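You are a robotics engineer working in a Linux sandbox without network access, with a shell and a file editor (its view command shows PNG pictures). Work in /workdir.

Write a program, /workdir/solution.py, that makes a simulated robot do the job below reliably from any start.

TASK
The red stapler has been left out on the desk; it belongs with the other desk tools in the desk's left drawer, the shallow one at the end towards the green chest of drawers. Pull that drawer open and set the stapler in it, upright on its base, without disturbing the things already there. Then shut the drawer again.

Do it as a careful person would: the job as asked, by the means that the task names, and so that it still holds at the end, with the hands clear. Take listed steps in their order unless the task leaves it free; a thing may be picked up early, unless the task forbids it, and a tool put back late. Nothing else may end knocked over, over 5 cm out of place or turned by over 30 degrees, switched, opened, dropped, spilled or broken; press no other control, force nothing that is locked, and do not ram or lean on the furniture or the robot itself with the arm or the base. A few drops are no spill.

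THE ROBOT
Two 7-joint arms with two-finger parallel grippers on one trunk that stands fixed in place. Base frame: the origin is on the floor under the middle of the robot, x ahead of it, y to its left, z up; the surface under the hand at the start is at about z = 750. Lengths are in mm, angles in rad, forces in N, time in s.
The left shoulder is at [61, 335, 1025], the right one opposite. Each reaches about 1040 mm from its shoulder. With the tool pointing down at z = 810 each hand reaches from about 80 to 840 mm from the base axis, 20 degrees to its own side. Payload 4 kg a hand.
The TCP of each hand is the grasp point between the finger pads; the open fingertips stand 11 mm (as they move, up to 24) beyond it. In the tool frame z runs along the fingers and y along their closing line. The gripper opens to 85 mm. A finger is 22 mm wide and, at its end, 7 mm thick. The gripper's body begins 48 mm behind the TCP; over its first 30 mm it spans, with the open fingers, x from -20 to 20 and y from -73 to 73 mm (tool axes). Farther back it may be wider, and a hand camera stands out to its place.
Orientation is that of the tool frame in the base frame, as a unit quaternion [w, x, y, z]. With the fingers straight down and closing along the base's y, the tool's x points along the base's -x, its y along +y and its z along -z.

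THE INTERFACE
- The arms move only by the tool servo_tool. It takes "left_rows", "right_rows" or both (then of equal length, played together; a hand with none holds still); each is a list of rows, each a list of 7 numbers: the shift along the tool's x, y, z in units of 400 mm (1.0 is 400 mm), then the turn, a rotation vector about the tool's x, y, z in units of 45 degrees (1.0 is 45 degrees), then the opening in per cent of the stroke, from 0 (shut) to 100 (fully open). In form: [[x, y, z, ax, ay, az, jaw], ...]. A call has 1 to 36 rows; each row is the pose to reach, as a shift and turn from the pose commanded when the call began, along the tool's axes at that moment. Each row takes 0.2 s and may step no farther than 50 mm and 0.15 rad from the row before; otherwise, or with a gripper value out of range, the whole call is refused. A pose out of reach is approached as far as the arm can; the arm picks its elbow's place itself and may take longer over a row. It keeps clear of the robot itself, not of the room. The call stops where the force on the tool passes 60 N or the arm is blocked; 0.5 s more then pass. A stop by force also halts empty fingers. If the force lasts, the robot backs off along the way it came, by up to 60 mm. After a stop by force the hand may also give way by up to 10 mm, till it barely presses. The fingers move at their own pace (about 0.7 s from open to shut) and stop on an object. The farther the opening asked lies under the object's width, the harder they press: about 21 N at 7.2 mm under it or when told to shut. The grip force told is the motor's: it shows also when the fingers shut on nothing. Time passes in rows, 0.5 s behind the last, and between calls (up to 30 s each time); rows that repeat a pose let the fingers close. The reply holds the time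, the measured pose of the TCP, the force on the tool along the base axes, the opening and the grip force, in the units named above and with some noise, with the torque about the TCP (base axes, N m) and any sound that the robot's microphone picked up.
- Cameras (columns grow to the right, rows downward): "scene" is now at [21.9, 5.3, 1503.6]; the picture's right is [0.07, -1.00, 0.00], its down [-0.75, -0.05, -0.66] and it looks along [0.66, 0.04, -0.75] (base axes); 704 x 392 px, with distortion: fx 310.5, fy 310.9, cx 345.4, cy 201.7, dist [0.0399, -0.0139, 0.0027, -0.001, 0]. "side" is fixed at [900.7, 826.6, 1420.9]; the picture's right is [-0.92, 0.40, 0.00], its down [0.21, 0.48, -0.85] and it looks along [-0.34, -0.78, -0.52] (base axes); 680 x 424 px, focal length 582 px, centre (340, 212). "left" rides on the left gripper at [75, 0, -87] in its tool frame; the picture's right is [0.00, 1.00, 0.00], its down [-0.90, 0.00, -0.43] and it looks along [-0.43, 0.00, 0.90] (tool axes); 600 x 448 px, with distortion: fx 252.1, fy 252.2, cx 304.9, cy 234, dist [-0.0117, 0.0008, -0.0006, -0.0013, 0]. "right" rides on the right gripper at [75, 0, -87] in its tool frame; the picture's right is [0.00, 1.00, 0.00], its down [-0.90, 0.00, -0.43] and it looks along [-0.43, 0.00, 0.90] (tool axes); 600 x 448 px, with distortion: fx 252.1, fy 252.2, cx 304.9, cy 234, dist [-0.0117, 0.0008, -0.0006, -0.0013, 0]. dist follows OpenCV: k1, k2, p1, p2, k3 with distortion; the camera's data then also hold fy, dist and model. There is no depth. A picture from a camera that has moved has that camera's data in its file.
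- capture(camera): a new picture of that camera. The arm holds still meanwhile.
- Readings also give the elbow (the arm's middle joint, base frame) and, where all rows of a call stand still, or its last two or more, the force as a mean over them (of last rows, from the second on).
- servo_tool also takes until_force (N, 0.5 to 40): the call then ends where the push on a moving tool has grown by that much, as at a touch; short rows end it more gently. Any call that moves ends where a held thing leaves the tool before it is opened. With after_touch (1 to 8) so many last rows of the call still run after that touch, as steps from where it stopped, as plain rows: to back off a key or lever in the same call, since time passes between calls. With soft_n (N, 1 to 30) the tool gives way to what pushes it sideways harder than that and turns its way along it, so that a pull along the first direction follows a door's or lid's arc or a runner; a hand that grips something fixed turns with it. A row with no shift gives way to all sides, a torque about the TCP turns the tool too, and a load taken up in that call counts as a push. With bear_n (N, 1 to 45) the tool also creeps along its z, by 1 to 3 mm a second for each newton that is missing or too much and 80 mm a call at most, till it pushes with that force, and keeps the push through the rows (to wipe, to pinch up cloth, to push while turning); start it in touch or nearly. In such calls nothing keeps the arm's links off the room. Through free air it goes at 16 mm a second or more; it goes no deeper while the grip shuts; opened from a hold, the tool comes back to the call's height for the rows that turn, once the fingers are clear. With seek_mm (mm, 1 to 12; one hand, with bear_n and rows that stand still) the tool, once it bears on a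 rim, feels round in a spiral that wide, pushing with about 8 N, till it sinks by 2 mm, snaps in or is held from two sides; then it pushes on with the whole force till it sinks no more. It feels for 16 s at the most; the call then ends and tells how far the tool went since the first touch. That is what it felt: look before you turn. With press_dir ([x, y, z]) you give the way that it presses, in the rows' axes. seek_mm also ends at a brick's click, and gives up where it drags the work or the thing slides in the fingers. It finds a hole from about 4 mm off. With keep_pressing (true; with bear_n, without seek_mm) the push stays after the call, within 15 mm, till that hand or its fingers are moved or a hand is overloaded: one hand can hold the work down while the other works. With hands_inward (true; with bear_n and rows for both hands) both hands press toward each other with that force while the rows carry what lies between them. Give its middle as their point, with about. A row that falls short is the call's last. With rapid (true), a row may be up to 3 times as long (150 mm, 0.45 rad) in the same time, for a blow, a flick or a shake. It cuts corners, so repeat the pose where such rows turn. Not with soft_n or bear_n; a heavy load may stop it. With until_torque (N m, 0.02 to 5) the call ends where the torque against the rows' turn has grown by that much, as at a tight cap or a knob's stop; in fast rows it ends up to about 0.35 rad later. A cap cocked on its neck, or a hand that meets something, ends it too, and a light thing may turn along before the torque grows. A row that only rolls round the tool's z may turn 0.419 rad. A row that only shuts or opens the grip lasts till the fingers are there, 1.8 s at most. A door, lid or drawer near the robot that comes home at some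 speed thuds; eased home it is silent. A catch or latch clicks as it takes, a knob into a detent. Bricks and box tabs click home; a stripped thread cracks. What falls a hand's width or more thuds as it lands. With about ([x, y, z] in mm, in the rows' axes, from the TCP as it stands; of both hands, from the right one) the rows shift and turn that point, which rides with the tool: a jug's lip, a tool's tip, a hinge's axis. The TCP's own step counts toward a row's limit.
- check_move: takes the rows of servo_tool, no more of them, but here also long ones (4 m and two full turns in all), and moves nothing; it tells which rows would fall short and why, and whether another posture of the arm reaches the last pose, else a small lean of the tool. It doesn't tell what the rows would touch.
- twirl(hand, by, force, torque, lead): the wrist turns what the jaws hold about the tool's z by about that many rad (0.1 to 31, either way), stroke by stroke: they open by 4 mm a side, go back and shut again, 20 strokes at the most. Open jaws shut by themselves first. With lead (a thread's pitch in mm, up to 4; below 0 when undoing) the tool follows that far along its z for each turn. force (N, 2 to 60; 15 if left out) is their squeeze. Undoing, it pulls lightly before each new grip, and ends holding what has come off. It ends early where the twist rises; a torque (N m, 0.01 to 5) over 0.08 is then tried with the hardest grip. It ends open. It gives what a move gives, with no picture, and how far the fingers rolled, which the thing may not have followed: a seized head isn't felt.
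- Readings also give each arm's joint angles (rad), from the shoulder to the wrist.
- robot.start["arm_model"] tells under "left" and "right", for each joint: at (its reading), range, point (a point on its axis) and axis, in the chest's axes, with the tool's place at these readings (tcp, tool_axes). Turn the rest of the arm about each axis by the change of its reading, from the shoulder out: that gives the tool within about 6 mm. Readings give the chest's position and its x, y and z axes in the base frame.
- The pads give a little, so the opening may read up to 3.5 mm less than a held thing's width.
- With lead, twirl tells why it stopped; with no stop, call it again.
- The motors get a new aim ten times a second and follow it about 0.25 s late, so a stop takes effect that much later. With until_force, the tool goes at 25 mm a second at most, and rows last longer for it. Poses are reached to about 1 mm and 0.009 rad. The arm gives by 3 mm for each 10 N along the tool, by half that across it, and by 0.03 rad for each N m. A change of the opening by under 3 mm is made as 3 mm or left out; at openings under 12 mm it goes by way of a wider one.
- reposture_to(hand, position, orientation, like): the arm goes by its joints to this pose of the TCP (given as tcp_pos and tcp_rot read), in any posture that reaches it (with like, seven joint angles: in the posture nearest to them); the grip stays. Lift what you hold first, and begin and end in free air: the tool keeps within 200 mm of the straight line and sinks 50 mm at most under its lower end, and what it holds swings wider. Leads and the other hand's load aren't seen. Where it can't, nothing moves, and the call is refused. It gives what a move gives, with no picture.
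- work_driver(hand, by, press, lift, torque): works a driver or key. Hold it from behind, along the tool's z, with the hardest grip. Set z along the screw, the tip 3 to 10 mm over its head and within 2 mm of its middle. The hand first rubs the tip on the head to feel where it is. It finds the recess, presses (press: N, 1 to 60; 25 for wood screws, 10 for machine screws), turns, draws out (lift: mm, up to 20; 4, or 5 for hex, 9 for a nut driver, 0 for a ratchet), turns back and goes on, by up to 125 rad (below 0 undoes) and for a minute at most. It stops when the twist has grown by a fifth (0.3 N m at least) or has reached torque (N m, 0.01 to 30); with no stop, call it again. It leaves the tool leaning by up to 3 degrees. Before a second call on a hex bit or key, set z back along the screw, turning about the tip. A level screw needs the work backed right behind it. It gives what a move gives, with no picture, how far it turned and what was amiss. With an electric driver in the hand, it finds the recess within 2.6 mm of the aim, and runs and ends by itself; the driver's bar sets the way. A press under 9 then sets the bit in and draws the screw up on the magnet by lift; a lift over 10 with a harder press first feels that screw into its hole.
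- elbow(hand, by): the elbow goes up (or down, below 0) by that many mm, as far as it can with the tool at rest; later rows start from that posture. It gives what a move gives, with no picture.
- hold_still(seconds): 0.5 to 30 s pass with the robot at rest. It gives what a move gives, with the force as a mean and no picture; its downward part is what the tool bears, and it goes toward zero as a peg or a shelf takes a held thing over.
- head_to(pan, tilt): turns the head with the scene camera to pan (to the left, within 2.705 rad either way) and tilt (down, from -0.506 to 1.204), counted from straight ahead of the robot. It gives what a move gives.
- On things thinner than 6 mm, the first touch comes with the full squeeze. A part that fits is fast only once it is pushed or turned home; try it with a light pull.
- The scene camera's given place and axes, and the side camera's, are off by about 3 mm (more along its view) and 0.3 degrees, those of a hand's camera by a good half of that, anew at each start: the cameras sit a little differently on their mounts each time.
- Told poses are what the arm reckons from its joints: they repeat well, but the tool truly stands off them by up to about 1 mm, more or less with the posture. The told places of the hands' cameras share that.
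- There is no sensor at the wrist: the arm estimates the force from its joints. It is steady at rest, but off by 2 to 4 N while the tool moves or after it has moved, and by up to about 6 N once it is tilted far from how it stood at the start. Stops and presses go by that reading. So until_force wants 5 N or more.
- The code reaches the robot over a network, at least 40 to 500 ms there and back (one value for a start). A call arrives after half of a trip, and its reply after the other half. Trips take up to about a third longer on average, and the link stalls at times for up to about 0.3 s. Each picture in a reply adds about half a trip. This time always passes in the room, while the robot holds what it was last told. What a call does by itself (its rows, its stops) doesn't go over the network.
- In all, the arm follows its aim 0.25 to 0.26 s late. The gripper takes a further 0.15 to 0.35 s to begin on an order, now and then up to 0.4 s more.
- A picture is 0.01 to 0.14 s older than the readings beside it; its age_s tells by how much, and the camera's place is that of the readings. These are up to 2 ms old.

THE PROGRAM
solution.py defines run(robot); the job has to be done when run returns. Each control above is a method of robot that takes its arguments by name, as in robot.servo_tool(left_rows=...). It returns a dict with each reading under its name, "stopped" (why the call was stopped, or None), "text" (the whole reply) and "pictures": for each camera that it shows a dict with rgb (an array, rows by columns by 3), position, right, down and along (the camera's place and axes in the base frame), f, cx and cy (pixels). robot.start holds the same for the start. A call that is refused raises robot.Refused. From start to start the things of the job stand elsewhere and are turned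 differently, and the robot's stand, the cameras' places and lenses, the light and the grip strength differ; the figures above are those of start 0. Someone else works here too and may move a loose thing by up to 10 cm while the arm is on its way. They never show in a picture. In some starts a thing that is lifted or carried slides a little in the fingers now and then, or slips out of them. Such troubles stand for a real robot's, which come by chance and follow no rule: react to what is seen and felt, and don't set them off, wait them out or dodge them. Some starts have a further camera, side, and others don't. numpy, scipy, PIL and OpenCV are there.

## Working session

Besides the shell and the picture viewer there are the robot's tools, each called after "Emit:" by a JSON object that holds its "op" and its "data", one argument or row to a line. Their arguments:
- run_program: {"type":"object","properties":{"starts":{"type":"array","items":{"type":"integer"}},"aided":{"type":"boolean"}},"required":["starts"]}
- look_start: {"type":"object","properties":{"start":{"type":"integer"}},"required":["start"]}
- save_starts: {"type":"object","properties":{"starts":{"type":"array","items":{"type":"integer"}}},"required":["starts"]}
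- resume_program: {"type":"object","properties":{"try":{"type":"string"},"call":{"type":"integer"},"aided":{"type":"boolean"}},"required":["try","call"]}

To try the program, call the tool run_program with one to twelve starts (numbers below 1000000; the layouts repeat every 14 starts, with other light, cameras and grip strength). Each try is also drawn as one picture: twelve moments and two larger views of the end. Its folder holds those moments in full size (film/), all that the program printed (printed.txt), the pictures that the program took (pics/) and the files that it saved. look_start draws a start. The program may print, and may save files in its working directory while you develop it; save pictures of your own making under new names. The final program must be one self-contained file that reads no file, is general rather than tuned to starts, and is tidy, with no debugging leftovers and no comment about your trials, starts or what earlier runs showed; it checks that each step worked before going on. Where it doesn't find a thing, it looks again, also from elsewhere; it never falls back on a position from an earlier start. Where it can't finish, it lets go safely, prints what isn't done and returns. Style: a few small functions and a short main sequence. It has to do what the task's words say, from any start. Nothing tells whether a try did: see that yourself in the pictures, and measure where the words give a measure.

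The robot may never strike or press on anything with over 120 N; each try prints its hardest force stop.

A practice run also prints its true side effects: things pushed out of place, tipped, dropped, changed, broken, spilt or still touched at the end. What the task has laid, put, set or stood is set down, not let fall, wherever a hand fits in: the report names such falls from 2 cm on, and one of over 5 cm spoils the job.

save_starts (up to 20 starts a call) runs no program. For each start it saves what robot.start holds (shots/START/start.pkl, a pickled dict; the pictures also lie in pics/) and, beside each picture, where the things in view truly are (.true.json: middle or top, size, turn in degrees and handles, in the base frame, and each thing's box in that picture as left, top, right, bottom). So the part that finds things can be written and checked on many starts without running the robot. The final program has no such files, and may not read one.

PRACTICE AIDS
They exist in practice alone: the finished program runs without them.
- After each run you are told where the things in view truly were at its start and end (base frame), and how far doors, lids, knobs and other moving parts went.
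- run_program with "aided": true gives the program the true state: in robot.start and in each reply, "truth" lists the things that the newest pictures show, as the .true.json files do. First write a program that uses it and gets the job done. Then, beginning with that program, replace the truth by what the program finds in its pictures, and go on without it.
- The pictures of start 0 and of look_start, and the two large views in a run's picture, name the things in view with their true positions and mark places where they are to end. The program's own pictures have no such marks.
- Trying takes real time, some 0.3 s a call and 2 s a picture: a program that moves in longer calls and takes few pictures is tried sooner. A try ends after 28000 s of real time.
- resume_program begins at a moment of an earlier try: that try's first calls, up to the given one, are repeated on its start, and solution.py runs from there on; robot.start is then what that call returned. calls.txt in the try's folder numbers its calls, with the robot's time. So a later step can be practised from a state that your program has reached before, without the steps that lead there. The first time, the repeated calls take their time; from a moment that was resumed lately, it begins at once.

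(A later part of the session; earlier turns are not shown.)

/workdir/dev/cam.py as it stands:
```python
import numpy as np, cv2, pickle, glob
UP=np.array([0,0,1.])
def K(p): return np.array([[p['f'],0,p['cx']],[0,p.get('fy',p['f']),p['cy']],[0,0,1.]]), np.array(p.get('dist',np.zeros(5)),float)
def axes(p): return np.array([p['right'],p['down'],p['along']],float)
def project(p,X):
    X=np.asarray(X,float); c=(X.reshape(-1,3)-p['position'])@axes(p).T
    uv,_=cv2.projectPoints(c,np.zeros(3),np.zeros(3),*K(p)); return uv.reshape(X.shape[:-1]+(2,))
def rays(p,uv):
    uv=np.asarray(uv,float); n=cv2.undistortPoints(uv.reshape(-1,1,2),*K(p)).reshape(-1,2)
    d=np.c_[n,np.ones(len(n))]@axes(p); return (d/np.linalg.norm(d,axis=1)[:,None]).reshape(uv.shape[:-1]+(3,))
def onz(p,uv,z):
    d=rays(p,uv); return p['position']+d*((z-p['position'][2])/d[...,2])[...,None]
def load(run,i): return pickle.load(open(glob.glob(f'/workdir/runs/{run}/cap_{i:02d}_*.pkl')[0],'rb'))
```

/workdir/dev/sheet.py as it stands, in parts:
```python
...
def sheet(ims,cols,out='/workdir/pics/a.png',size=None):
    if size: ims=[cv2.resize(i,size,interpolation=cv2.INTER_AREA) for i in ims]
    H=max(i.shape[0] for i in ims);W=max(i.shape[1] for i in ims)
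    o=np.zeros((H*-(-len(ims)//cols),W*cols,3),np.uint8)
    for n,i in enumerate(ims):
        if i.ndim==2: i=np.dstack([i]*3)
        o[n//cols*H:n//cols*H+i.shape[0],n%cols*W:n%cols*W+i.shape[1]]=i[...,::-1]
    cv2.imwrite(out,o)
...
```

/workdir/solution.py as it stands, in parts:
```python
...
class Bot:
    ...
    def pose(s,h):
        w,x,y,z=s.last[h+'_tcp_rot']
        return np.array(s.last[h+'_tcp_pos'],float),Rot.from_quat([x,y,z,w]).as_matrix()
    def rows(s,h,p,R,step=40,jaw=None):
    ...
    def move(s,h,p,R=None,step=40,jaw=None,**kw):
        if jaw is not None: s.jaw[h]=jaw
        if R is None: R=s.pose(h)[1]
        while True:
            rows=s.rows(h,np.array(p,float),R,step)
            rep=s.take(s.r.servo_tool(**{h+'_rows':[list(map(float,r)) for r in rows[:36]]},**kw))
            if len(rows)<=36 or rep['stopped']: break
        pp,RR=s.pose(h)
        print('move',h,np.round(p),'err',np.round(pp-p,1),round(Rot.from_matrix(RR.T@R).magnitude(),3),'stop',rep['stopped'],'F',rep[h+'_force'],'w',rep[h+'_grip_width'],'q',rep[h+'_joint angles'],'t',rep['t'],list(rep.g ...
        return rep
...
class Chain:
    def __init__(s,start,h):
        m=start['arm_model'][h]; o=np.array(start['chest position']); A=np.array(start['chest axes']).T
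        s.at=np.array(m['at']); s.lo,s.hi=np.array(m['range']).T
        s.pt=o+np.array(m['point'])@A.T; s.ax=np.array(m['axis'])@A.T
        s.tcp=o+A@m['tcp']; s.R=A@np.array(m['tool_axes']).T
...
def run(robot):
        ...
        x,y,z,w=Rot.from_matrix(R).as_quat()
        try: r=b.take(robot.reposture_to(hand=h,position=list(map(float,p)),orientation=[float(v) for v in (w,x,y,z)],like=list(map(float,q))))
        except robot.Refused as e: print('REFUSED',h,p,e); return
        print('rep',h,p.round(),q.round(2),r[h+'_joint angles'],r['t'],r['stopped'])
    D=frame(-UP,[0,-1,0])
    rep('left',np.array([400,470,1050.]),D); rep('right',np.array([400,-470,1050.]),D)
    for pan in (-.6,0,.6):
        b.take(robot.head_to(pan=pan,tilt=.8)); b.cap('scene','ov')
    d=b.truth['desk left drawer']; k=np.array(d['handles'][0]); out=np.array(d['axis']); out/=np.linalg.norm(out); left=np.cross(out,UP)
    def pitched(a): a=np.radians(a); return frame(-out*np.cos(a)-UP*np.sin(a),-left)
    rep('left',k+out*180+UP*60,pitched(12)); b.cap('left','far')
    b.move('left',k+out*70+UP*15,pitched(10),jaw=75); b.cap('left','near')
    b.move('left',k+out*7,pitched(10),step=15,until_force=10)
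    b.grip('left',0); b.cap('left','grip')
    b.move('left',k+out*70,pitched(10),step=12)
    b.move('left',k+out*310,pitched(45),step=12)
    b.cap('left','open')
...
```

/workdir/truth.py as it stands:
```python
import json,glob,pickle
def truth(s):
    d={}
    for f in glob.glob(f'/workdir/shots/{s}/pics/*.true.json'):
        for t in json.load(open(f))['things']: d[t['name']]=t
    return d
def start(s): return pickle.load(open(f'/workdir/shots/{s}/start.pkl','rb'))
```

View /workdir/pics/a.png

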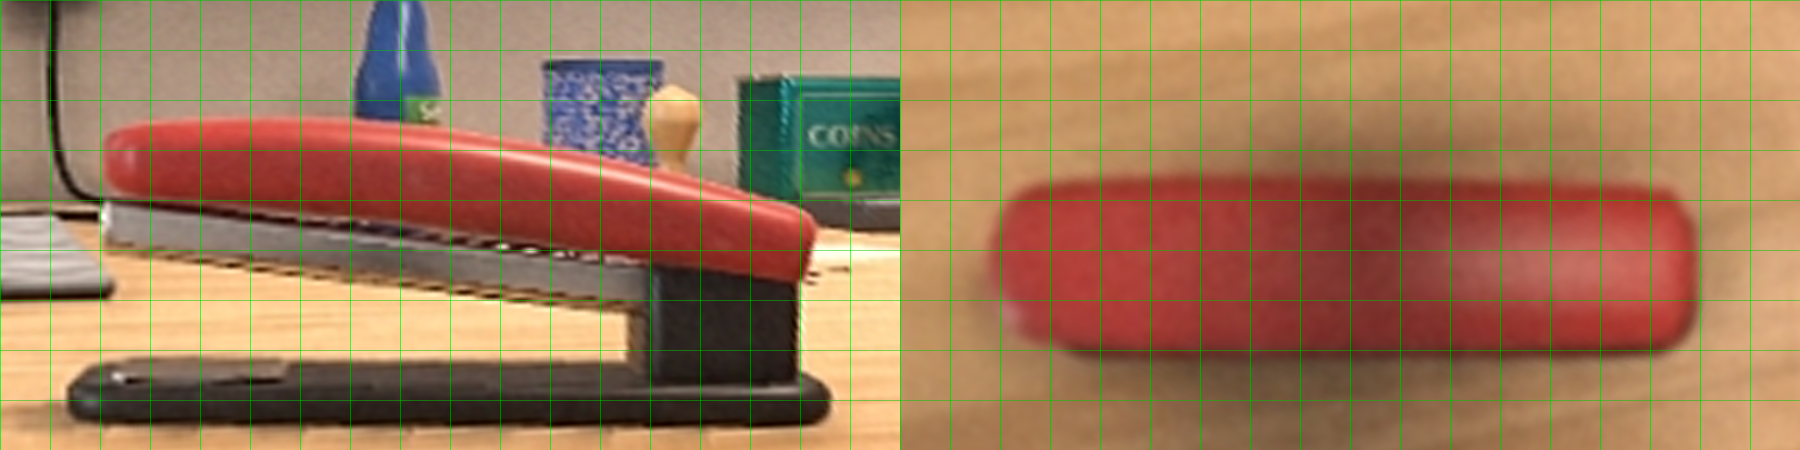

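```bash
cd /workdir; cat > dev/sol.py <<'E'
"""Open the desk's left drawer, stand the red stapler in it and shut the drawer again."""
from collections import namedtuple
from itertools import product

import cv2
import numpy as np
from scipy.spatial.transform import Rotation

UP = np.array([0.0, 0.0, 1.0])

# Sizes of the desk, the stapler and the robot, in mm.
DESK_Z, KNOB_Z, DRAWER_FLOOR_Z = 750, 655, 607
EDGE_TO_KNOB, CORNER_TO_KNOB, KNOB_SIZE = 10, 430, 35
KNOB_TO_INSIDE, DRAWER_HALF_WIDTH, PULL = 58, 325, 310
COVER_LENGTH, COVER_WIDTH, COVER_HEIGHT, GRIP_HEIGHT = 140, 34, 43, 40
HAND_LENGTH, WRIST_REACH, STROKE = 310, 715, 85
CAMERA_PLACE, CAMERA_TILT = np.array([75.0, 0.0, -87.0]), 25.5

Blob = namedtuple("Blob", "centre axis length width")
Grasp = namedtuple("Grasp", "arm axis pitch roll")


class Unfinished(Exception):
    """A step of the job could not be done."""


# ---------------------------------------------------------------- geometry

def unit(v):
    return v / np.linalg.norm(v)


def level(v):
    return unit(v * [1, 1, 0])


def turned(v, degrees):
    return Rotation.from_euler("z", degrees, degrees=True).apply(v)


def hand_axes(heading, pitch=0.0, roll=0.0):
    """Tool axes: fingers down, camera towards heading, then rolled and pitched up that way."""
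    down = np.column_stack([heading, np.cross(heading, UP), -UP])
    return down @ Rotation.from_euler("XY", [roll, pitch], degrees=True).as_matrix()


class Desk:
    """Frame with its origin on the floor under the knob of the shut drawer."""

    def __init__(self, knob, inward):
        self.knob, self.inward, self.left = knob, inward, np.cross(UP, inward)

    def point(self, depth, left, z):
        return (self.knob * [1, 1, 0] + np.multiply.outer(depth, self.inward)
                + np.multiply.outer(left, self.left) + UP * z)

    def depth_left(self, point):
        return (point - self.knob) @ self.inward, (point - self.knob) @ self.left


# ---------------------------------------------------------------- the arms

class Arm:
    def __init__(self, robot, side):
        model = robot.start["arm_model"][side]
        self.robot, self.side, self.jaw = robot, side, STROKE
        self.shoulder = np.add(robot.start["chest position"], model["point"][1])
        self.swivel_sign = np.sign(model["axis"][0][2])
        self.read(robot.start)

    def read(self, reply):
        """Note the hand's state; return why the call stopped early, or None."""
        self.pos = np.array(reply[self.side + "_tcp_pos"])
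        self.axes = Rotation.from_quat(np.roll(reply[self.side + "_tcp_rot"], -1)).as_matrix()
        self.width = reply[self.side + "_grip_width"]
        log(self.side, self.pos, 'w', self.width, 'F', reply[self.side + "_force"], 'q', reply[self.side + "_joint angles"], 't', reply['t'], reply['stopped'], [l for l in reply['text'].split('\n') if 'sound' in l or 'heard' in l])  #DBG
        return reply["stopped"]

    def reaches(self, pos, axes):
        return np.linalg.norm(pos - HAND_LENGTH * axes[:, 2] - self.shoulder) <= WRIST_REACH

    def servo(self, steps, **options):
        rows = [[*map(float, step), 100 * self.jaw / STROKE] for step in steps]
        return self.read(self.robot.servo_tool(**{self.side + "_rows": rows}, **options))

    def move(self, pos, axes=None, step=35, **options):
        """Go in a straight line, step mm a row; return why it stopped early, or None."""
        axes = self.axes if axes is None else axes
        while True:
            shift = self.axes.T @ (pos - self.pos)
            turn = Rotation.from_matrix(self.axes.T @ axes).as_rotvec()
            count = int(max(np.linalg.norm(shift) / step, np.linalg.norm(turn) / 0.12)) + 1
            whole, before = np.r_[shift / 400, turn / (np.pi / 4)], self.pos
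            stopped = self.servo([whole * (i + 1) / count for i in range(min(count, 36))], **options)
            if stopped or count <= 36 or np.linalg.norm(self.pos - before) < step:
                return stopped

    def go(self, pos, axes=None):
        """A move through free air, which has to arrive."""
        if self.move(pos, axes) or np.linalg.norm(self.pos - pos) > 15:
            raise Unfinished(f"the {self.side} hand could not go where it had to")

    def swing(self, pos, axes):
        """Go by the joints into a posture with the elbow up and the wrist untwisted."""
        wrist = unit(pos - HAND_LENGTH * axes[:, 2] - self.shoulder)
        lift, elbow = np.arccos(wrist[2]) - 0.6, 1.6
        like = [self.swivel_sign * np.arctan2(wrist[1], wrist[0]), lift, 0, elbow, 0,
                np.arccos(np.clip(axes[2, 2], -1, 1)) - lift - elbow, 0]
        quat = np.roll(Rotation.from_matrix(axes).as_quat(), 1)
        if self.read(self.robot.reposture_to(hand=self.side, position=pos.tolist(), orientation=quat.tolist(),
                                             like=[float(q) for q in like])):
            raise Unfinished(f"the {self.side} arm was stopped on its way")

    def park(self):
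        """Stand high at the robot's side, out of the head camera's view."""
        pos = np.array([400.0, np.sign(self.shoulder[1]) * 470, DESK_Z + 300])
        if np.linalg.norm(self.pos - pos) > 5:
            self.swing(pos, hand_axes(np.array([1.0, 0.0, 0.0])))

    def set_jaw(self, mm):
        self.jaw = mm
        self.servo([np.zeros(6)] * 2)

    def holds(self, width):
        return abs(self.width - width) < 6

    def picture(self):
        return self.robot.capture(camera=self.side)["pictures"][self.side]

    def look_down(self, point, distance, heading=None):
        """Picture a point from as steeply above as the arm reaches, clear of the fingers."""
        heading = level(point - self.shoulder) if heading is None else heading
        for pitch in range(18, 70, 4):
            axes = hand_axes(heading, pitch)
            sight = hand_axes(heading, pitch - CAMERA_TILT + 8)[:, 2]
            pos = point - distance * sight - axes @ CAMERA_PLACE
            if self.reaches(pos, axes):
                self.go(pos, axes)
                return self.picture()
        raise Unfinished(f"the {self.side} hand cannot get near enough to look")


# ---------------------------------------------------------------- pictures

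def lens(pic):
    matrix = np.array([[pic["f"], 0, pic["cx"]], [0, pic.get("fy", pic["f"]), pic["cy"]], [0, 0, 1]])
    return matrix, np.array(pic.get("dist", np.zeros(5))), np.array([pic["right"], pic["down"], pic["along"]])


def colours(pic):
    """Per pixel, in logarithms: brightness, red over green, green over blue."""
    r, g, b = cv2.split(np.log(cv2.GaussianBlur(pic["rgb"].astype(np.float32), (0, 0), 0.7) + 12))
    return np.dstack([g, r - g, g - b])


def sample(pic, points):
    """The colours at a grid of points in the room; NaN where they are out of view."""
    matrix, dist, axes = lens(pic)
    local = (points.reshape(-1, 3) - pic["position"]) @ axes.T
    pixels = cv2.projectPoints(local, np.zeros(3), np.zeros(3), matrix, dist)[0].astype(np.float32)
    pixels[local[:, 2] < 0.5 * np.linalg.norm(local, axis=1)] = -9
    return cv2.remap(colours(pic), pixels.reshape(*points.shape[:2], 2), None, cv2.INTER_LINEAR,
                     borderValue=(np.nan,) * 3)


def blobs(pic, mask, origin, u, v):
    """The patches of a mask, as rectangles in the plane through origin along u and v."""
    matrix, dist, axes = lens(pic)
    mask = cv2.morphologyEx(mask.astype(np.uint8), cv2.MORPH_OPEN, np.ones((3, 3), np.uint8))
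    normal, eye, found = np.cross(u, v), np.array(pic["position"]), []
    for outline in cv2.findContours(mask, cv2.RETR_LIST, cv2.CHAIN_APPROX_SIMPLE)[0]:
        flat = cv2.undistortPoints(outline.astype(np.float64), matrix, dist)[:, 0]
        rays = np.c_[flat, np.ones(len(flat))] @ axes
        along = (origin - eye) @ normal / (rays @ normal)
        if along.min() > 0:
            points = (eye + rays * along[:, None] - origin) @ np.c_[u, v]
            (a, b), size, angle = cv2.minAreaRect(points.astype(np.float32))
            angle = np.radians(angle + 90 * (size[1] > size[0]))
            found.append(Blob(origin + a * u + b * v, np.cos(angle) * u + np.sin(angle) * v, max(size), min(size)))
    return found


def red_blobs(pic, z):
    colour = colours(pic)
    return blobs(pic, colour[..., 1] - colour[..., 2] > 0.42, UP * z, *np.eye(3)[:2])


def nearest(found, point):
    return min(found, key=lambda blob: np.linalg.norm(blob.centre - point), default=None)


def intersect(pics, found):
    """Where the lines of sight to a blob cross; None if it is missing or they pass each other."""
    if any(blob is None for blob in found):
        return None
    eyes = [np.array(pic["position"]) for pic in pics]
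    rays = [unit(blob.centre - eye) for blob, eye in zip(found, eyes)]
    across = [np.eye(3) - np.outer(ray, ray) for ray in rays]
    point = np.linalg.solve(sum(across), sum(m @ eye for m, eye in zip(across, eyes)))
    log('intersect', point, [np.linalg.norm(m @ (point - eye)) for m, eye in zip(across, eyes)], [(b.length, b.width) for b in found])  #DBG
    return point if all(np.linalg.norm(m @ (point - eye)) < 4 for m, eye in zip(across, eyes)) else None


def head_picture(robot, pan, tilt):
    robot.head_to(pan=pan, tilt=tilt)
    return robot.capture(camera="scene")["pictures"]["scene"]


# ---------------------------------------------------------------- finding things

def is_desk_top(colour):
    """Bright and yellowish, unlike the red-brown floor and the grey drawer fronts."""
    bright, red, yellow = np.moveaxis(colour, -1, 0)
    return (bright > 4.55) & (yellow > 0.2) & (red > 0.1) & (red < yellow - 0.02)


def fit_edge(pics, foot, inward):
    """Refine the desk's front edge, a line through foot, by its step in brightness."""
    left, lefts, depths = np.cross(UP, inward), np.arange(-1300, 1300, 8.0), np.arange(-40, 41, 1.0)
    grid, points = foot + lefts[:, None, None] * left + depths[:, None] * inward, []
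    for pic in pics:
        colour = sample(pic, grid)
        rise = colour[:, 4:, 0] - colour[:, :-4, 0]
        seen = np.isfinite(rise).all(axis=1) & (is_desk_top(colour[:, -15:]).mean(axis=1) > 0.7)
        points += list(np.c_[lefts[seen], depths[rise[seen].argmax(axis=1) + 2]])
    if len(points) < 60:
        return None
    points = np.array(points)
    dx, dy, x, y = cv2.fitLine(points.astype(np.float32), cv2.DIST_WELSCH, 0, 0.01, 0.001)[:, 0]
    on_edge = np.sort(points[np.abs(points[:, 1] - y - (points[:, 0] - x) * dy / dx) < 6, 0])
    dense = on_edge[5:][on_edge[5:] - on_edge[:-5] < 60]
    if len(dense) < 50:
        return None
    corner = foot + dense[-1] * left + (y + (dense[-1] - x) * dy / dx) * inward
    return corner, unit(inward - dy / dx * left)


def desk_in(pics):
    """The desk's frame, roughly, from its front edge and left corner; None if not seen."""
    x, y = np.meshgrid(np.arange(-300, 1400, 8.0), np.arange(-1300, 1300, 8.0))
    grid = np.dstack([x, y, np.full_like(x, DESK_Z)])
    top = grid[np.any([is_desk_top(sample(pic, grid)) for pic in pics], axis=0)]
    edges = []
    for inward in (turned([1, 0, 0], degrees) for degrees in range(-100, 101)):
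        counts = np.histogram(top @ inward, bins=125, range=(100, 1100))[0]
        steps = np.convolve(counts, [1] * 4 + [-2] * 4, "valid")
        edges.append((steps.max(), 100 + 8 * (steps.argmax() + 4), inward))
    _, distance, inward = max(edges, key=lambda edge: edge[0])
    edge = fit_edge(pics, distance * inward + UP * DESK_Z, inward)
    if edge is None:
        return None
    corner, inward = edge
    return Desk(Desk(corner, inward).point(EDGE_TO_KNOB, -CORNER_TO_KNOB, KNOB_Z), inward)


def find_desk(robot):
    for pans, tilt in (((0.5, -0.5), 0.8), ((1.0, 0.0, -1.0), 0.7)):
        desk = desk_in([head_picture(robot, pan, tilt) for pan in pans])
        if desk:
            return desk
    raise Unfinished("the desk was not found")


def knob_in(pic, desk, guess):
    """The round patch, warmer than the grey front, that lies nearest to guess."""
    strip = guess + np.arange(-150, 150, 5)[:, None, None] * desk.left + np.arange(-20, 20, 5)[:, None] * UP
    front = np.nanmedian(sample(pic, strip)[..., 1:].sum(axis=2))
    found = blobs(pic, colours(pic)[..., 1:].sum(axis=2) > front + 0.25, guess, desk.left, UP)
    return nearest([blob for blob in found if 0.7 < blob.width / KNOB_SIZE and blob.length / KNOB_SIZE < 1.5
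                    and abs(blob.centre[2] - KNOB_Z) < 30 and np.linalg.norm(blob.centre - guess) < 250], guess)


def measure_knob(arm, desk, guess):
    """Locate the knob from two places in front of it; None if it is not seen."""
    pics = []
    for aside in (-55, 55):
        arm.go(guess - 90 * desk.inward + aside * desk.left - 20 * UP, hand_axes(desk.inward, 80))
        pics.append(arm.picture())
    return intersect(pics, [knob_in(pic, desk, guess) for pic in pics])


def find_knob(arm, desk):
    """The desk's frame, made exact by the hand's camera."""
    arm.swing(desk.point(-200, 0, KNOB_Z + 60), hand_axes(desk.inward, 75))
    for aside in (0, -90, 90):
        arm.go(desk.point(-200, aside, KNOB_Z + 60), hand_axes(desk.inward, 75))
        seen = knob_in(arm.picture(), desk, desk.knob)
        knob = measure_knob(arm, desk, seen.centre) if seen else None
        if knob is not None and np.linalg.norm(knob - seen.centre) < 30:
            return Desk(knob, desk.inward)
    raise Unfinished("the left drawer's knob was not found")


def stapler_guesses(robot, desk, opening):
    """Red patches of about the stapler's size on the desk or in the drawer, best first."""
    for pan, tilt in ((-0.1, 0.85), (-0.7, 0.85), (0.5, 0.85)):
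        pic, found = head_picture(robot, pan, tilt), []
        for z, depths in ((DESK_Z, (-20, 450)), (DRAWER_FLOOR_Z, (-opening, 60))):
            for blob in red_blobs(pic, z + COVER_HEIGHT):
                depth, left = desk.depth_left(blob.centre)
                if (depths[0] < depth < depths[1] and abs(left) < 700
                        and 80 < blob.length < 190 and 14 < blob.width < 70):
                    found.append(blob)
        yield from sorted(found, key=lambda blob: abs(blob.length - COVER_LENGTH))


def measure_stapler(arm, guess):
    """Locate the red cover from two places above it; None if it is not seen."""
    aside = 45 * np.cross(UP, level(guess - arm.shoulder))
    pics = [arm.look_down(guess + aside, 320), arm.look_down(guess - aside, 320)]

    def covers(z):
        return [nearest([blob for blob in red_blobs(pic, z) if 70 < blob.length < 230 and 12 < blob.width < 70],
                        guess) for pic in pics]

    centre = intersect(pics, covers(guess[2]))
    cover = None if centre is None else covers(centre[2])[1]
    if cover and abs(cover.length - COVER_LENGTH) < 20:
        return cover._replace(centre=centre)
    return None


def find_stapler(robot, arms, desk, opening):
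    for arm in arms:
        arm.park()
    for guess in stapler_guesses(robot, desk, opening):
        arm = min(arms, key=lambda arm: np.linalg.norm(guess.centre - arm.shoulder))
        cover = measure_stapler(arm, guess.centre)
        if cover:
            return cover
        arm.park()
    raise Unfinished("the stapler was not found")


def free_floor(pic, desk, opening):
    """Map of the open drawer's floor, 2 mm a cell: the distance to the nearest thing or wall."""
    depths = np.arange(KNOB_TO_INSIDE - opening, -EDGE_TO_KNOB, 2.0)
    lefts = np.arange(-DRAWER_HALF_WIDTH, DRAWER_HALF_WIDTH, 2.0)
    grid = desk.point(*np.meshgrid(depths, lefts, indexing="ij"), DRAWER_FLOOR_Z + 4)
    colour = np.nan_to_num(sample(pic, grid))
    wood = np.median(colour[colour[..., 0] > np.median(colour[..., 0])], axis=0)
    tint = np.linalg.norm(cv2.GaussianBlur(colour, (0, 0), 1)[..., 1:] - wood[1:], axis=2)
    relief = cv2.morphologyEx(colour[..., 0], cv2.MORPH_GRADIENT, np.ones((3, 3), np.uint8))
    taken = (tint > 0.14) | (relief > 0.3) | (colour[..., 0] < wood[0] - 1)
    taken = cv2.morphologyEx(taken.astype(np.uint8), cv2.MORPH_OPEN, np.ones((2, 2), np.uint8))
    return grid, 2 * cv2.distanceTransform(np.pad(1 - taken, 1), cv2.DIST_L2, 5)[1:-1, 1:-1]


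def find_spot(arm, desk, opening):
    """The place and direction in the drawer with the most room for the stapler and the hand."""
    for distance in (450, 380):
        pic = arm.look_down(desk.point(170 - opening, 0, DRAWER_FLOOR_Z), distance, desk.inward)
        grid, room = free_floor(pic, desk, opening)
        spots = []
        for degrees in (0, 90):
            body, fingers, hand = (np.ones(size[::-1] if degrees else size, np.uint8)
                                   for size in ((75, 19), (11, 37), (101, 61)))
            margin = np.minimum(cv2.erode(room, body, borderValue=0), cv2.erode(room, fingers, borderValue=0))
            margin *= cv2.erode(np.ones_like(room), hand, borderValue=0)
            best = np.unravel_index(margin.argmax(), margin.shape)
            spots.append((margin[best], grid[best] * [1, 1, 0] + UP * DRAWER_FLOOR_Z, turned(desk.inward, degrees)))
        margin, place, axis = max(spots, key=lambda spot: spot[0])
        log('spots', [(s[0], desk.depth_left(s[1])) for s in spots])  #DBG
        if margin > 8:
            return place, axis
    raise Unfinished("no free place was seen in the drawer")


# ---------------------------------------------------------------- the drawer

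def knob_pose(desk, opening, back=0):
    """The hand on the knob: nearly level under the desk's edge, steeper as the drawer comes out."""
    axes = hand_axes(desk.inward, np.interp(opening, [60, PULL], [80, 45]))
    return desk.knob - (opening + back) * desk.inward - 7 * axes[:, 2], axes


def opening_at(arm, desk):
    return -desk.depth_left(arm.pos + 7 * arm.axes[:, 2])[0]


def take_knob(arm, desk, opening):
    arm.jaw = 60
    arm.go(*knob_pose(desk, opening, back=25))
    arm.move(*knob_pose(desk, opening), step=6, until_force=10)
    arm.set_jaw(0)
    return arm.holds(KNOB_SIZE)


def release_knob(arm, desk):
    arm.set_jaw(60)
    arm.go(arm.pos - 20 * desk.inward)


def open_drawer(arm, desk):
    """Pull the drawer out and leave the hand above it; return how far it is open."""
    if not take_knob(arm, desk, 0):
        raise Unfinished("the knob could not be gripped")
    for opening in (60, PULL):
        arm.move(*knob_pose(desk, opening), step=10, until_force=30)
    opening, held = opening_at(arm, desk), arm.holds(KNOB_SIZE)
    release_knob(arm, desk)
    if not held or opening < PULL - 50:
        raise Unfinished("the drawer did not come open")
    arm.go(desk.point(-opening - 25, 0, DESK_Z + 70), hand_axes(desk.inward, 10))
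    return opening


def shut_drawer(arm, desk, opening):
    arm.go(desk.point(-opening - 25, 0, DESK_Z + 70), hand_axes(desk.inward, 10))
    for _ in range(3):
        take_knob(arm, desk, opening)
        for goal in (60, 8):
            if opening > goal and arm.move(*knob_pose(desk, goal), step=10, until_force=25):
                break
        else:
            arm.move(*knob_pose(desk, -8), step=1.5, until_force=12)
        opening = max(opening_at(arm, desk), 0)
        release_knob(arm, desk)
        knob = measure_knob(arm, desk, desk.knob - opening * desk.inward)
        if knob is not None:
            opening = -desk.depth_left(knob)[0]
            log('opening', opening)  #DBG
            if opening < 2.5:
                return
    raise Unfinished("the drawer could not be shut")


# ---------------------------------------------------------------- the stapler

def plan_grasp(arms, cover, grip, spot):
    """The most upright grip across the cover that an arm reaches."""
    leans = sorted(product(range(0, 52, 3), range(-30, 31, 3)), key=lambda lean: lean[0] + 2 * abs(lean[1]))
    arms = sorted(arms, key=lambda arm: np.linalg.norm(grip - arm.shoulder))
    for (pitch, roll), arm in product(leans, arms):
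        axis = cover.axis * np.sign(cover.axis @ (grip - arm.shoulder))
        axes = hand_axes(axis, pitch, roll)
        if arm.reaches(grip + 25 * UP, axes) and arm.reaches(grip - 70 * axes[:, 2], axes):
            return Grasp(arm, axis, pitch, roll)
    raise Unfinished("the stapler is out of reach")


def still_there(arm, cover):
    seen = nearest([blob for blob in red_blobs(arm.picture(), cover.centre[2]) if blob.length > 70], cover.centre)
    log('still', seen and (seen.centre - cover.centre, seen.axis @ cover.axis, seen.length, seen.width))  #DBG
    return (seen is not None and np.linalg.norm(seen.centre - cover.centre) < 12
            and abs(seen.axis @ cover.axis) > np.cos(np.radians(6)))


def pick_up(grasp, cover, grip):
    arm, axes = grasp.arm, hand_axes(*grasp[1:])
    above = grip - 70 * axes[:, 2]
    arm.jaw = 75
    arm.go(above, axes)
    if not still_there(arm, cover):
        return False
    if not arm.move(grip, axes, step=8, until_force=8):
        still_there(arm, cover)  #DBG
        arm.set_jaw(0)
        if arm.holds(COVER_WIDTH) and not arm.move(grip + 25 * UP, step=8) and arm.holds(COVER_WIDTH):
            still_there(arm, cover._replace(centre=cover.centre + 25 * UP))  #DBG
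            return True
    arm.set_jaw(75)
    arm.go(above)
    return False


def carry(arm, path, axes):
    """Take the stapler along the path; False if it is lost on the way."""
    return all(not arm.move(point, axes, step=20) and arm.holds(COVER_WIDTH) for point in path)


def set_down(arm, place, axes):
    """Lower the stapler until its base touches, and let go."""
    arm.move(place + (GRIP_HEIGHT - 4) * UP, axes, step=3, until_force=6)
    arm.picture()  #DBG
    arm.set_jaw(56)
    arm.go(arm.pos - 50 * axes[:, 2])


def stow_stapler(robot, arms, desk, opening, spot, spot_axis):
    cover = find_stapler(robot, arms, desk, opening)
    for _ in range(6):
        on_desk = cover.centre[2] > DESK_Z
        floor = DESK_Z if on_desk else DRAWER_FLOOR_Z
        log('cover', cover, np.degrees(np.arctan2(cover.axis[1], cover.axis[0])))  #DBG
        if abs(cover.centre[2] - floor - COVER_HEIGHT) > 12:
            raise Unfinished("the stapler does not stand on its base")
        if not on_desk:
            return
        grip = cover.centre * [1, 1, 0] + (floor + GRIP_HEIGHT) * UP
        grasp = plan_grasp(arms, cover, grip, spot)
        log('grasp', grasp.arm.side, grasp[1:])  #DBG
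        arm, high = grasp.arm, DESK_Z + GRIP_HEIGHT + 25
        for other in arms:
            if other is not arm:
                other.park()
        guess = cover.centre
        if pick_up(grasp, cover, grip):
            if grasp.pitch > 18 or abs(grasp.roll) > 15:
                place = desk.point(80, np.clip(desk.depth_left(arm.shoulder)[1], -300, 100), DESK_Z)
                axes = hand_axes(grasp.axis, grasp.pitch, grasp.roll / 2)
                path = [place * [1, 1, 0] + high * UP]
            else:
                place = spot
                axes = hand_axes(spot_axis * np.sign(spot_axis @ (spot - arm.shoulder)), grasp.pitch, grasp.roll / 2)
                path = [desk.point(60, desk.depth_left(spot)[1], high), spot * [1, 1, 0] + high * UP,
                        spot + (GRIP_HEIGHT + 25) * UP]
            if carry(arm, path, axes):
                set_down(arm, place, axes)
                guess = place + COVER_HEIGHT * UP
        arm.set_jaw(56)
        arm.go(arm.pos * [1, 1, 0] + max(arm.pos[2], DESK_Z + 110) * UP)
        cover = measure_stapler(arm, guess) or find_stapler(robot, arms, desk, opening)
    raise Unfinished("the stapler could not be set into the drawer")


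# ---------------------------------------------------------------- the job

def run(robot):
    arms = [Arm(robot, side) for side in ("left", "right")]
    try:
        for arm in arms:
            arm.park()
        desk = find_desk(robot)
        log('desk', desk.knob, np.degrees(np.arctan2(desk.inward[1], desk.inward[0])))  #DBG
        puller = min(arms, key=lambda arm: np.linalg.norm(desk.point(-HAND_LENGTH, 0, KNOB_Z) - arm.shoulder))
        desk = find_knob(puller, desk)
        opening = open_drawer(puller, desk)
        spot, spot_axis = find_spot(puller, desk, opening)
        stow_stapler(robot, arms, desk, opening, spot, spot_axis)
        for arm in arms:
            arm.park()
        shut_drawer(puller, desk, opening)
        print("The stapler stands in the drawer, and the drawer is shut.")
    except (Unfinished, robot.Refused) as trouble:
        print("Not done:", trouble)
E
cat > dev/dbg.py <<'E'


_LOG = open('log.txt', 'w')
np.set_printoptions(precision=1, suppress=True, linewidth=250, legacy='1.25')
def _r(x):
    if isinstance(x, (float, np.floating)): return round(float(x), 3)
    if isinstance(x, (list, tuple)): return [_r(y) for y in x]
    return x
def log(*a):
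    print(*map(_r, a), file=_LOG, flush=True)
E
cat > mk.sh <<'E'
#!/bin/sh
cd /workdir
if [ "$1" = final ]; then grep -v '#DBG' dev/sol.py > solution.py; else cat dev/sol.py dev/dbg.py > solution.py; fi
E
chmod +x mk.sh; ./mk.sh
cd dev; cat > t1.py <<'E'
import sys,time; sys.path.insert(0,'..')
from truth import *; import sol; from sol import *; from cam import load
sol.log=lambda *a:None
np.set_printoptions(precision=1,suppress=True)
def rep(name,pics,t):
    t0=time.time(); d=desk_in(pics); dr=t['desk left drawer']; k=np.array(dr['handles'][0]); inw=-unit(np.array(dr['axis']))
    if d is None: print(name,None); return
    T=Desk(k,inw); c=np.array(t['stapler']['centre'])
    g=[(np.linalg.norm((b.centre-c)[:2]).round(),round(b.length),round(b.width)) for b in red_blobs(pics[-1],793) if -20<T.depth_left(b.centre)[0]<450 and b.length>50]
    print(name,np.array(T.depth_left(d.knob)),'ang %.2f'%np.degrees(np.cross(inw,d.inward)[2]),np.array(g).tolist())
for s in range(40): rep(s,[start(s)['pictures']['scene']],truth(s))
for s in (1,12): rep('r%d'%s,[load('004_start%d'%s,i)['pic'] for i in (2,0)],truth(s))
E
python3 t1.py
```

```text
0 [   0.  -301.7] ang -0.14 [[1.0, 152.0, 40.0]]
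1 [  -0.3 -197.8] ang -0.32 [[4.0, 157.0, 39.0]]
2 [   3.9 -117.7] ang -0.23 [[11.0, 124.0, 37.0]]
3 [  1.9 -13.7] ang 0.15 [[8.0, 157.0, 36.0]]
4 [  -4.6 -135.9] ang -0.05 [[15.0, 156.0, 31.0]]
5 [  -0.3 -125.7] ang -0.22 [[8.0, 152.0, 40.0]]
6 [   4.3 -141.7] ang 0.15 [[8.0, 126.0, 43.0]]
7 [  -4.5 -125.7] ang -0.03 [[36.0, 66.0, 41.0]]
8 [   3.4 -261.7] ang -0.06 [[7.0, 114.0, 41.0]]
9 [   3.8 -298.6] ang 0.23 [[8.0, 142.0, 42.0]]
10 [-3.3  0.8] ang 0.17 [[10.0, 158.0, 38.0]]
11 [   9.2 -117.7] ang -0.20 [[11.0, 153.0, 38.0]]
12 [  1.4 -71.1] ang -0.34 []
13 [   4.6 -128. ] ang -0.33 [[7.0, 129.0, 38.0]]
14 [0.3 2.4] ang 0.46 [[34.0, 83.0, 40.0]]
15 [   1.4 -205.7] ang -0.26 [[7.0, 157.0, 39.0]]
16 [  -3.  -117.7] ang 0.11 [[10.0, 124.0, 37.0]]
17 None
18 [  -2.3 -149.8] ang 0.14 [[13.0, 161.0, 32.0]]
19 [ -1.7 -61.7] ang 0.22 [[7.0, 157.0, 41.0]]
20 [  -0.5 -301.7] ang 0.21 [[2.0, 126.0, 39.0]]
21 [   5.4 -181.7] ang -0.25 [[13.0, 127.0, 42.0]]
22 [ -1.4 -85.7] ang 0.00 [[2.0, 130.0, 41.0]]
23 [ -3.3 -37.6] ang 0.36 [[5.0, 138.0, 41.0]]
24 [  -2.3 -135.2] ang -0.02 [[8.0, 159.0, 39.0]]
25 [  -6.5 -197.7] ang 0.09 [[16.0, 145.0, 40.0]]
26 [  4.1 -79. ] ang -0.06 [[4.0, 117.0, 29.0]]
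27 [  3.9 -39.9] ang 0.05 [[6.0, 127.0, 39.0]]
28 [   3.2 -325.7] ang 0.15 [[35.0, 85.0, 35.0]]
29 [   8.4 -109.7] ang -0.17 [[11.0, 151.0, 36.0]]
30 [  -5.8 -141.7] ang 0.22 [[9.0, 124.0, 37.0]]
31 [   1.  -101.7] ang 0.04 [[7.0, 160.0, 36.0]]
32 [   5.9 -135.9] ang -0.14 [[4.0, 170.0, 31.0]]
33 [7.2 7.2] ang -0.63 [[4.0, 156.0, 38.0]]
34 [1.4 0.3] ang -0.36 [[12.0, 91.0, 39.0]]
35 [  2.9 -53.7] ang -0.08 [[7.0, 129.0, 45.0]]
36 [   2.8 -189.7] ang 0.06 [[7.0, 132.0, 43.0]]
37 [   1.5 -264.6] ang -0.25 [[3.0, 140.0, 39.0]]
38 [   0.2 -143.1] ang 0.44 [[10.0, 152.0, 37.0]]
39 [  -8.5 -226.8] ang 0.34 [[16.0, 150.0, 40.0]]
r1 [  -2.6 -109.7] ang -0.04 [[1.0, 154.0, 35.0]]
r12 [  1.7 -62.9] ang 0.46 [[9.0, 129.0, 32.0]]
```

```bash
cd /workdir/dev; cat > t2.py <<'E'
import sys,time; sys.path.insert(0,'..')
from truth import *; import sol; from sol import *; from cam import load; from sheet import sheet
import cam
ims=[]
for s,p in [(1,load('004_start1',0)['pic']),(12,load('004_start12',2)['pic']),(3,start(3)['pictures']['scene']),(17,start(17)['pictures']['scene'])]:
    dr=truth(s)['desk left drawer']; T=Desk(np.array(dr['handles'][0]),-unit(np.array(dr['axis'])))
    g=T.point(*np.meshgrid(np.arange(300,-150,-2.),np.arange(700,-700,-2.),indexing='ij'),750)
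    uv=cam.project(p,g).astype(np.float32); im=cv2.remap(p['rgb'],uv,None,1)
    m=is_desk_top(sample(p,g)); im[:,::50]=0
    ims+=[im,(m*255).astype(np.uint8)]
sheet(ims,2)
E
python3 t2.py
```

```text
(no output)
```

View /workdir/pics/a.png

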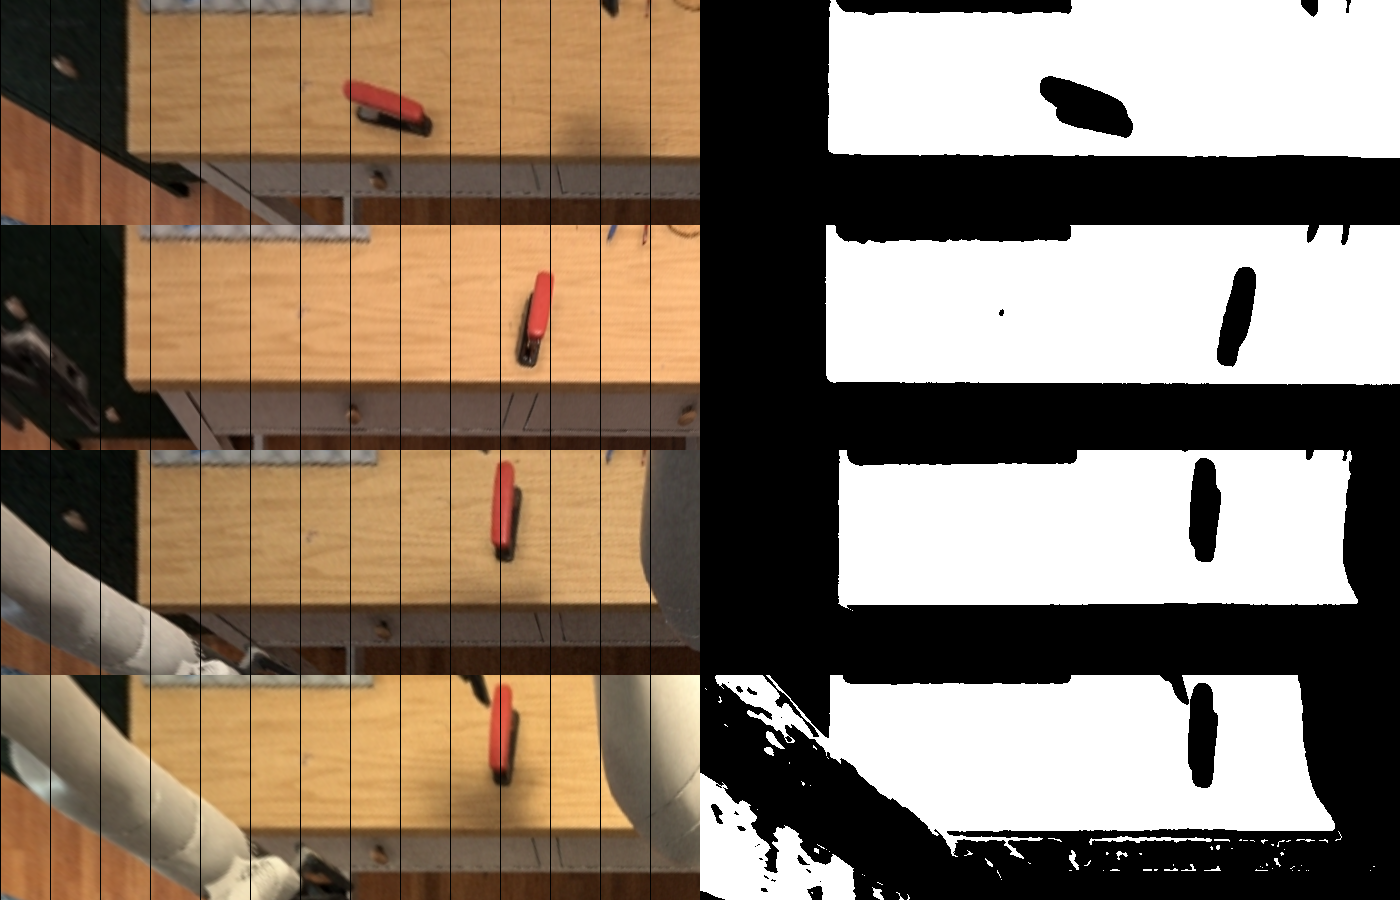

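```bash
cd /workdir/dev; python3 - <<'E'
s=open('sol.py').read()
a=s.index('def is_desk_top'); b=s.index('def find_desk')
s=s[:a]+'''def desk_top_points(pic):
    """Points at desk height that show its wood, which is brighter and yellower than the floor's."""
    x, y = np.meshgrid(np.arange(-300, 1400, 8.0), np.arange(-1300, 1300, 8.0))
    grid = np.dstack([x, y, np.full_like(x, DESK_Z)])
    bright, red, yellow = np.moveaxis(sample(pic, grid), -1, 0)
    hue, warmth = red - yellow, red + yellow
    wood = (bright > 4.5) & (warmth > 0.35) & (red > 0.1) & (hue < 0.03)
    if wood.sum() < 500:
        return np.empty((0, 3))
    yellowest = wood & (hue < np.percentile(hue[wood], 30))
    return grid[wood & (hue < np.median(hue[yellowest]) + 0.1) & (warmth > np.median(warmth[yellowest]) - 0.2)]


def fit_edge(pics, edge, lefts):
    """Make the line of the desk's edge exact by the step in brightness across it."""
    depths, points = np.arange(-30, 31, 1.0), []
    for pic in pics:
        bright = sample(pic, edge.point(*np.meshgrid(depths, lefts), DESK_Z))[..., 0]
        rise = bright[:, 4:] - bright[:, :-4]
        seen = rise.max(axis=1) > 0.1
        points += list(np.c_[lefts[seen], depths[rise[seen].argmax(axis=1) + 2]])
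    dx, dy, x, y = cv2.fitLine(np.float32(points), cv2.DIST_WELSCH, 0, 0.01, 0.001)[:, 0]
    return Desk(edge.point(y, x, DESK_Z), unit(edge.inward - dy / dx * edge.left))


def desk_in(pics):
    """The desk's frame, roughly, from its front edge and left corner; None if not seen."""
    top, edges = np.vstack([desk_top_points(pic) for pic in pics]), []
    for inward in (turned([1, 0, 0], degrees) for degrees in range(-100, 101)):
        counts = np.histogram(top @ inward, bins=125, range=(100, 1100))[0]
        steps = np.convolve(counts, [1] * 4 + [-1] * 4, "valid")
        edges.append((steps.max(), Desk((132 + 8 * steps.argmax()) * inward, inward)))
    edge = max(edges, key=lambda edge: edge[0])[1]
    depth, left = edge.depth_left(top)
    counts, lefts = np.histogram(left[(depth > 15) & (depth < 95)], bins=np.arange(-1400, 1401, 10))
    lefts = lefts[:-1][counts > 8]
    if len(lefts) < 70:
        return None
    edge = fit_edge(pics, edge, lefts)
    corner = edge.point(0, (lefts[-1] * edge.left - edge.knob) @ edge.left, DESK_Z)
    return Desk(corner + EDGE_TO_KNOB * edge.inward - CORNER_TO_KNOB * edge.left + (KNOB_Z - DESK_Z) * UP, edge.inward)


'''+s[b:]
open('sol.py','w').write(s)
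E
python3 t1.py | cut -d'[' -f1,2 | paste - - -
```

```text
0 None	1 [  1.  -11.3] ang -0.33 	2 [ 4.5 20.1] ang -0.21 
3 [  1.8 -26.1] ang 0.15 	4 [-4.3 -8.5] ang -0.06 	5 [0.2 9.9] ang -0.22 
6 [  4.4 -26.5] ang 0.11 	7 [-4.3 -8. ] ang -0.03 	8 [  3.6 -48.3] ang -0.06 
9 [   4.  -295.1] ang 0.23 	10 [-3.2 -5.8] ang 0.15 	11 [9.7 9.9] ang -0.21 
12 [2.  8.2] ang -0.37 	13 [  5.4 -11.5] ang -0.35 	14 [ 0.5 -3.4] ang 0.46 
15 [  2.4 -10.8] ang -0.27 	16 [-3.  13.4] ang 0.11 	17 [   3.9 -178.7] ang -0.09 
18 [ -2.7 -16.4] ang 0.15 	19 [ -1.7 -45.5] ang 0.20 	20 [  -1.1 -155.5] ang 0.22 
21 [6.5 9.1] ang -0.28 	22 [ -2. -27.] ang 0.06 	23 [ -3.6 -13.5] ang 0.38 
24 [-2.1 -7.5] ang -0.03 	25 [-6.5 -7.3] ang 0.03 	26 [4.6 2. ] ang -0.08 
27 [ 3.8 -7.5] ang 0.04 	28 [   3.  -136.2] ang 0.16 	29 [ 8.7 10.4] ang -0.17 
30 [-6.2 -5.7] ang 0.20 	31 [  1.4 -87.4] ang 0.03 	32 [ 6.2 -9.2] ang -0.12 
33 [ 7.4 15.2] ang -0.64 	34 [ 1.5 18.7] ang -0.35 	35 [  2.6 -18.2] ang -0.04 
36 [ 2.8 -6.8] ang 0.08 	37 [   1.7 -190.6] ang -0.26 	38 [ -0.8 -13.1] ang 0.44 
39 [ -9.6 -23.9] ang 0.35 	r1 [-2.6 -8.2] ang -0.05 	r12 [ 0.7 18.7] ang 0.44 
```

```bash
cd /workdir; ./mk.sh
```

```text
(no output)
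```

Emit:
{"op": "run_program", "data": {
  "starts": [3]
}}

```text
start 3: the program ran to its end; ended at 144 s after 64 calls; force stops 0; side effects: none; picture: runs/006_start3/film.png
truly, at the start (base frame, mm): desk left drawer middle [964.0, -246.0, 633.0], slid to 0.0 (shut 0.0, open 380.0); stapler middle [693.0, -416.0, 766.0], turned 128.0 degrees; stapler arm middle [692.0, -415.0, 791.0], turned to -0.0 degrees (shut 0.0, open 9.0)
truly, at the end (base frame, mm): desk left drawer middle [964.0, -246.0, 633.0], slid to 0.0 (shut 0.0, open 380.0); stapler middle [776.0, -351.0, 623.0], turned 134.0 degrees; stapler arm middle [775.0, -350.0, 648.0], turned to -0.0 degrees (shut 0.0, open 9.0)
truly, parts that move: desk left drawer slides from 0 (shut) to 380 (open) mm: 0 at the start, 0 to 304.5 on the way, 0 at the end; stapler arm turns from 0 (shut) to 9 (open) degrees: -0 at the start, -0 to -0 on the way, -0 at the end; notebook cover turns from 0 (shut) to 175 (open) degrees: -0 at the start, -0 to -0 on the way, -0 at the end; hole punch lever turns from 0 (shut) to 16 (open) degrees: -0 at the start, -0 to -0 on the way, -0 at the end
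The stapler stands in the drawer, and the drawer is shut.
```

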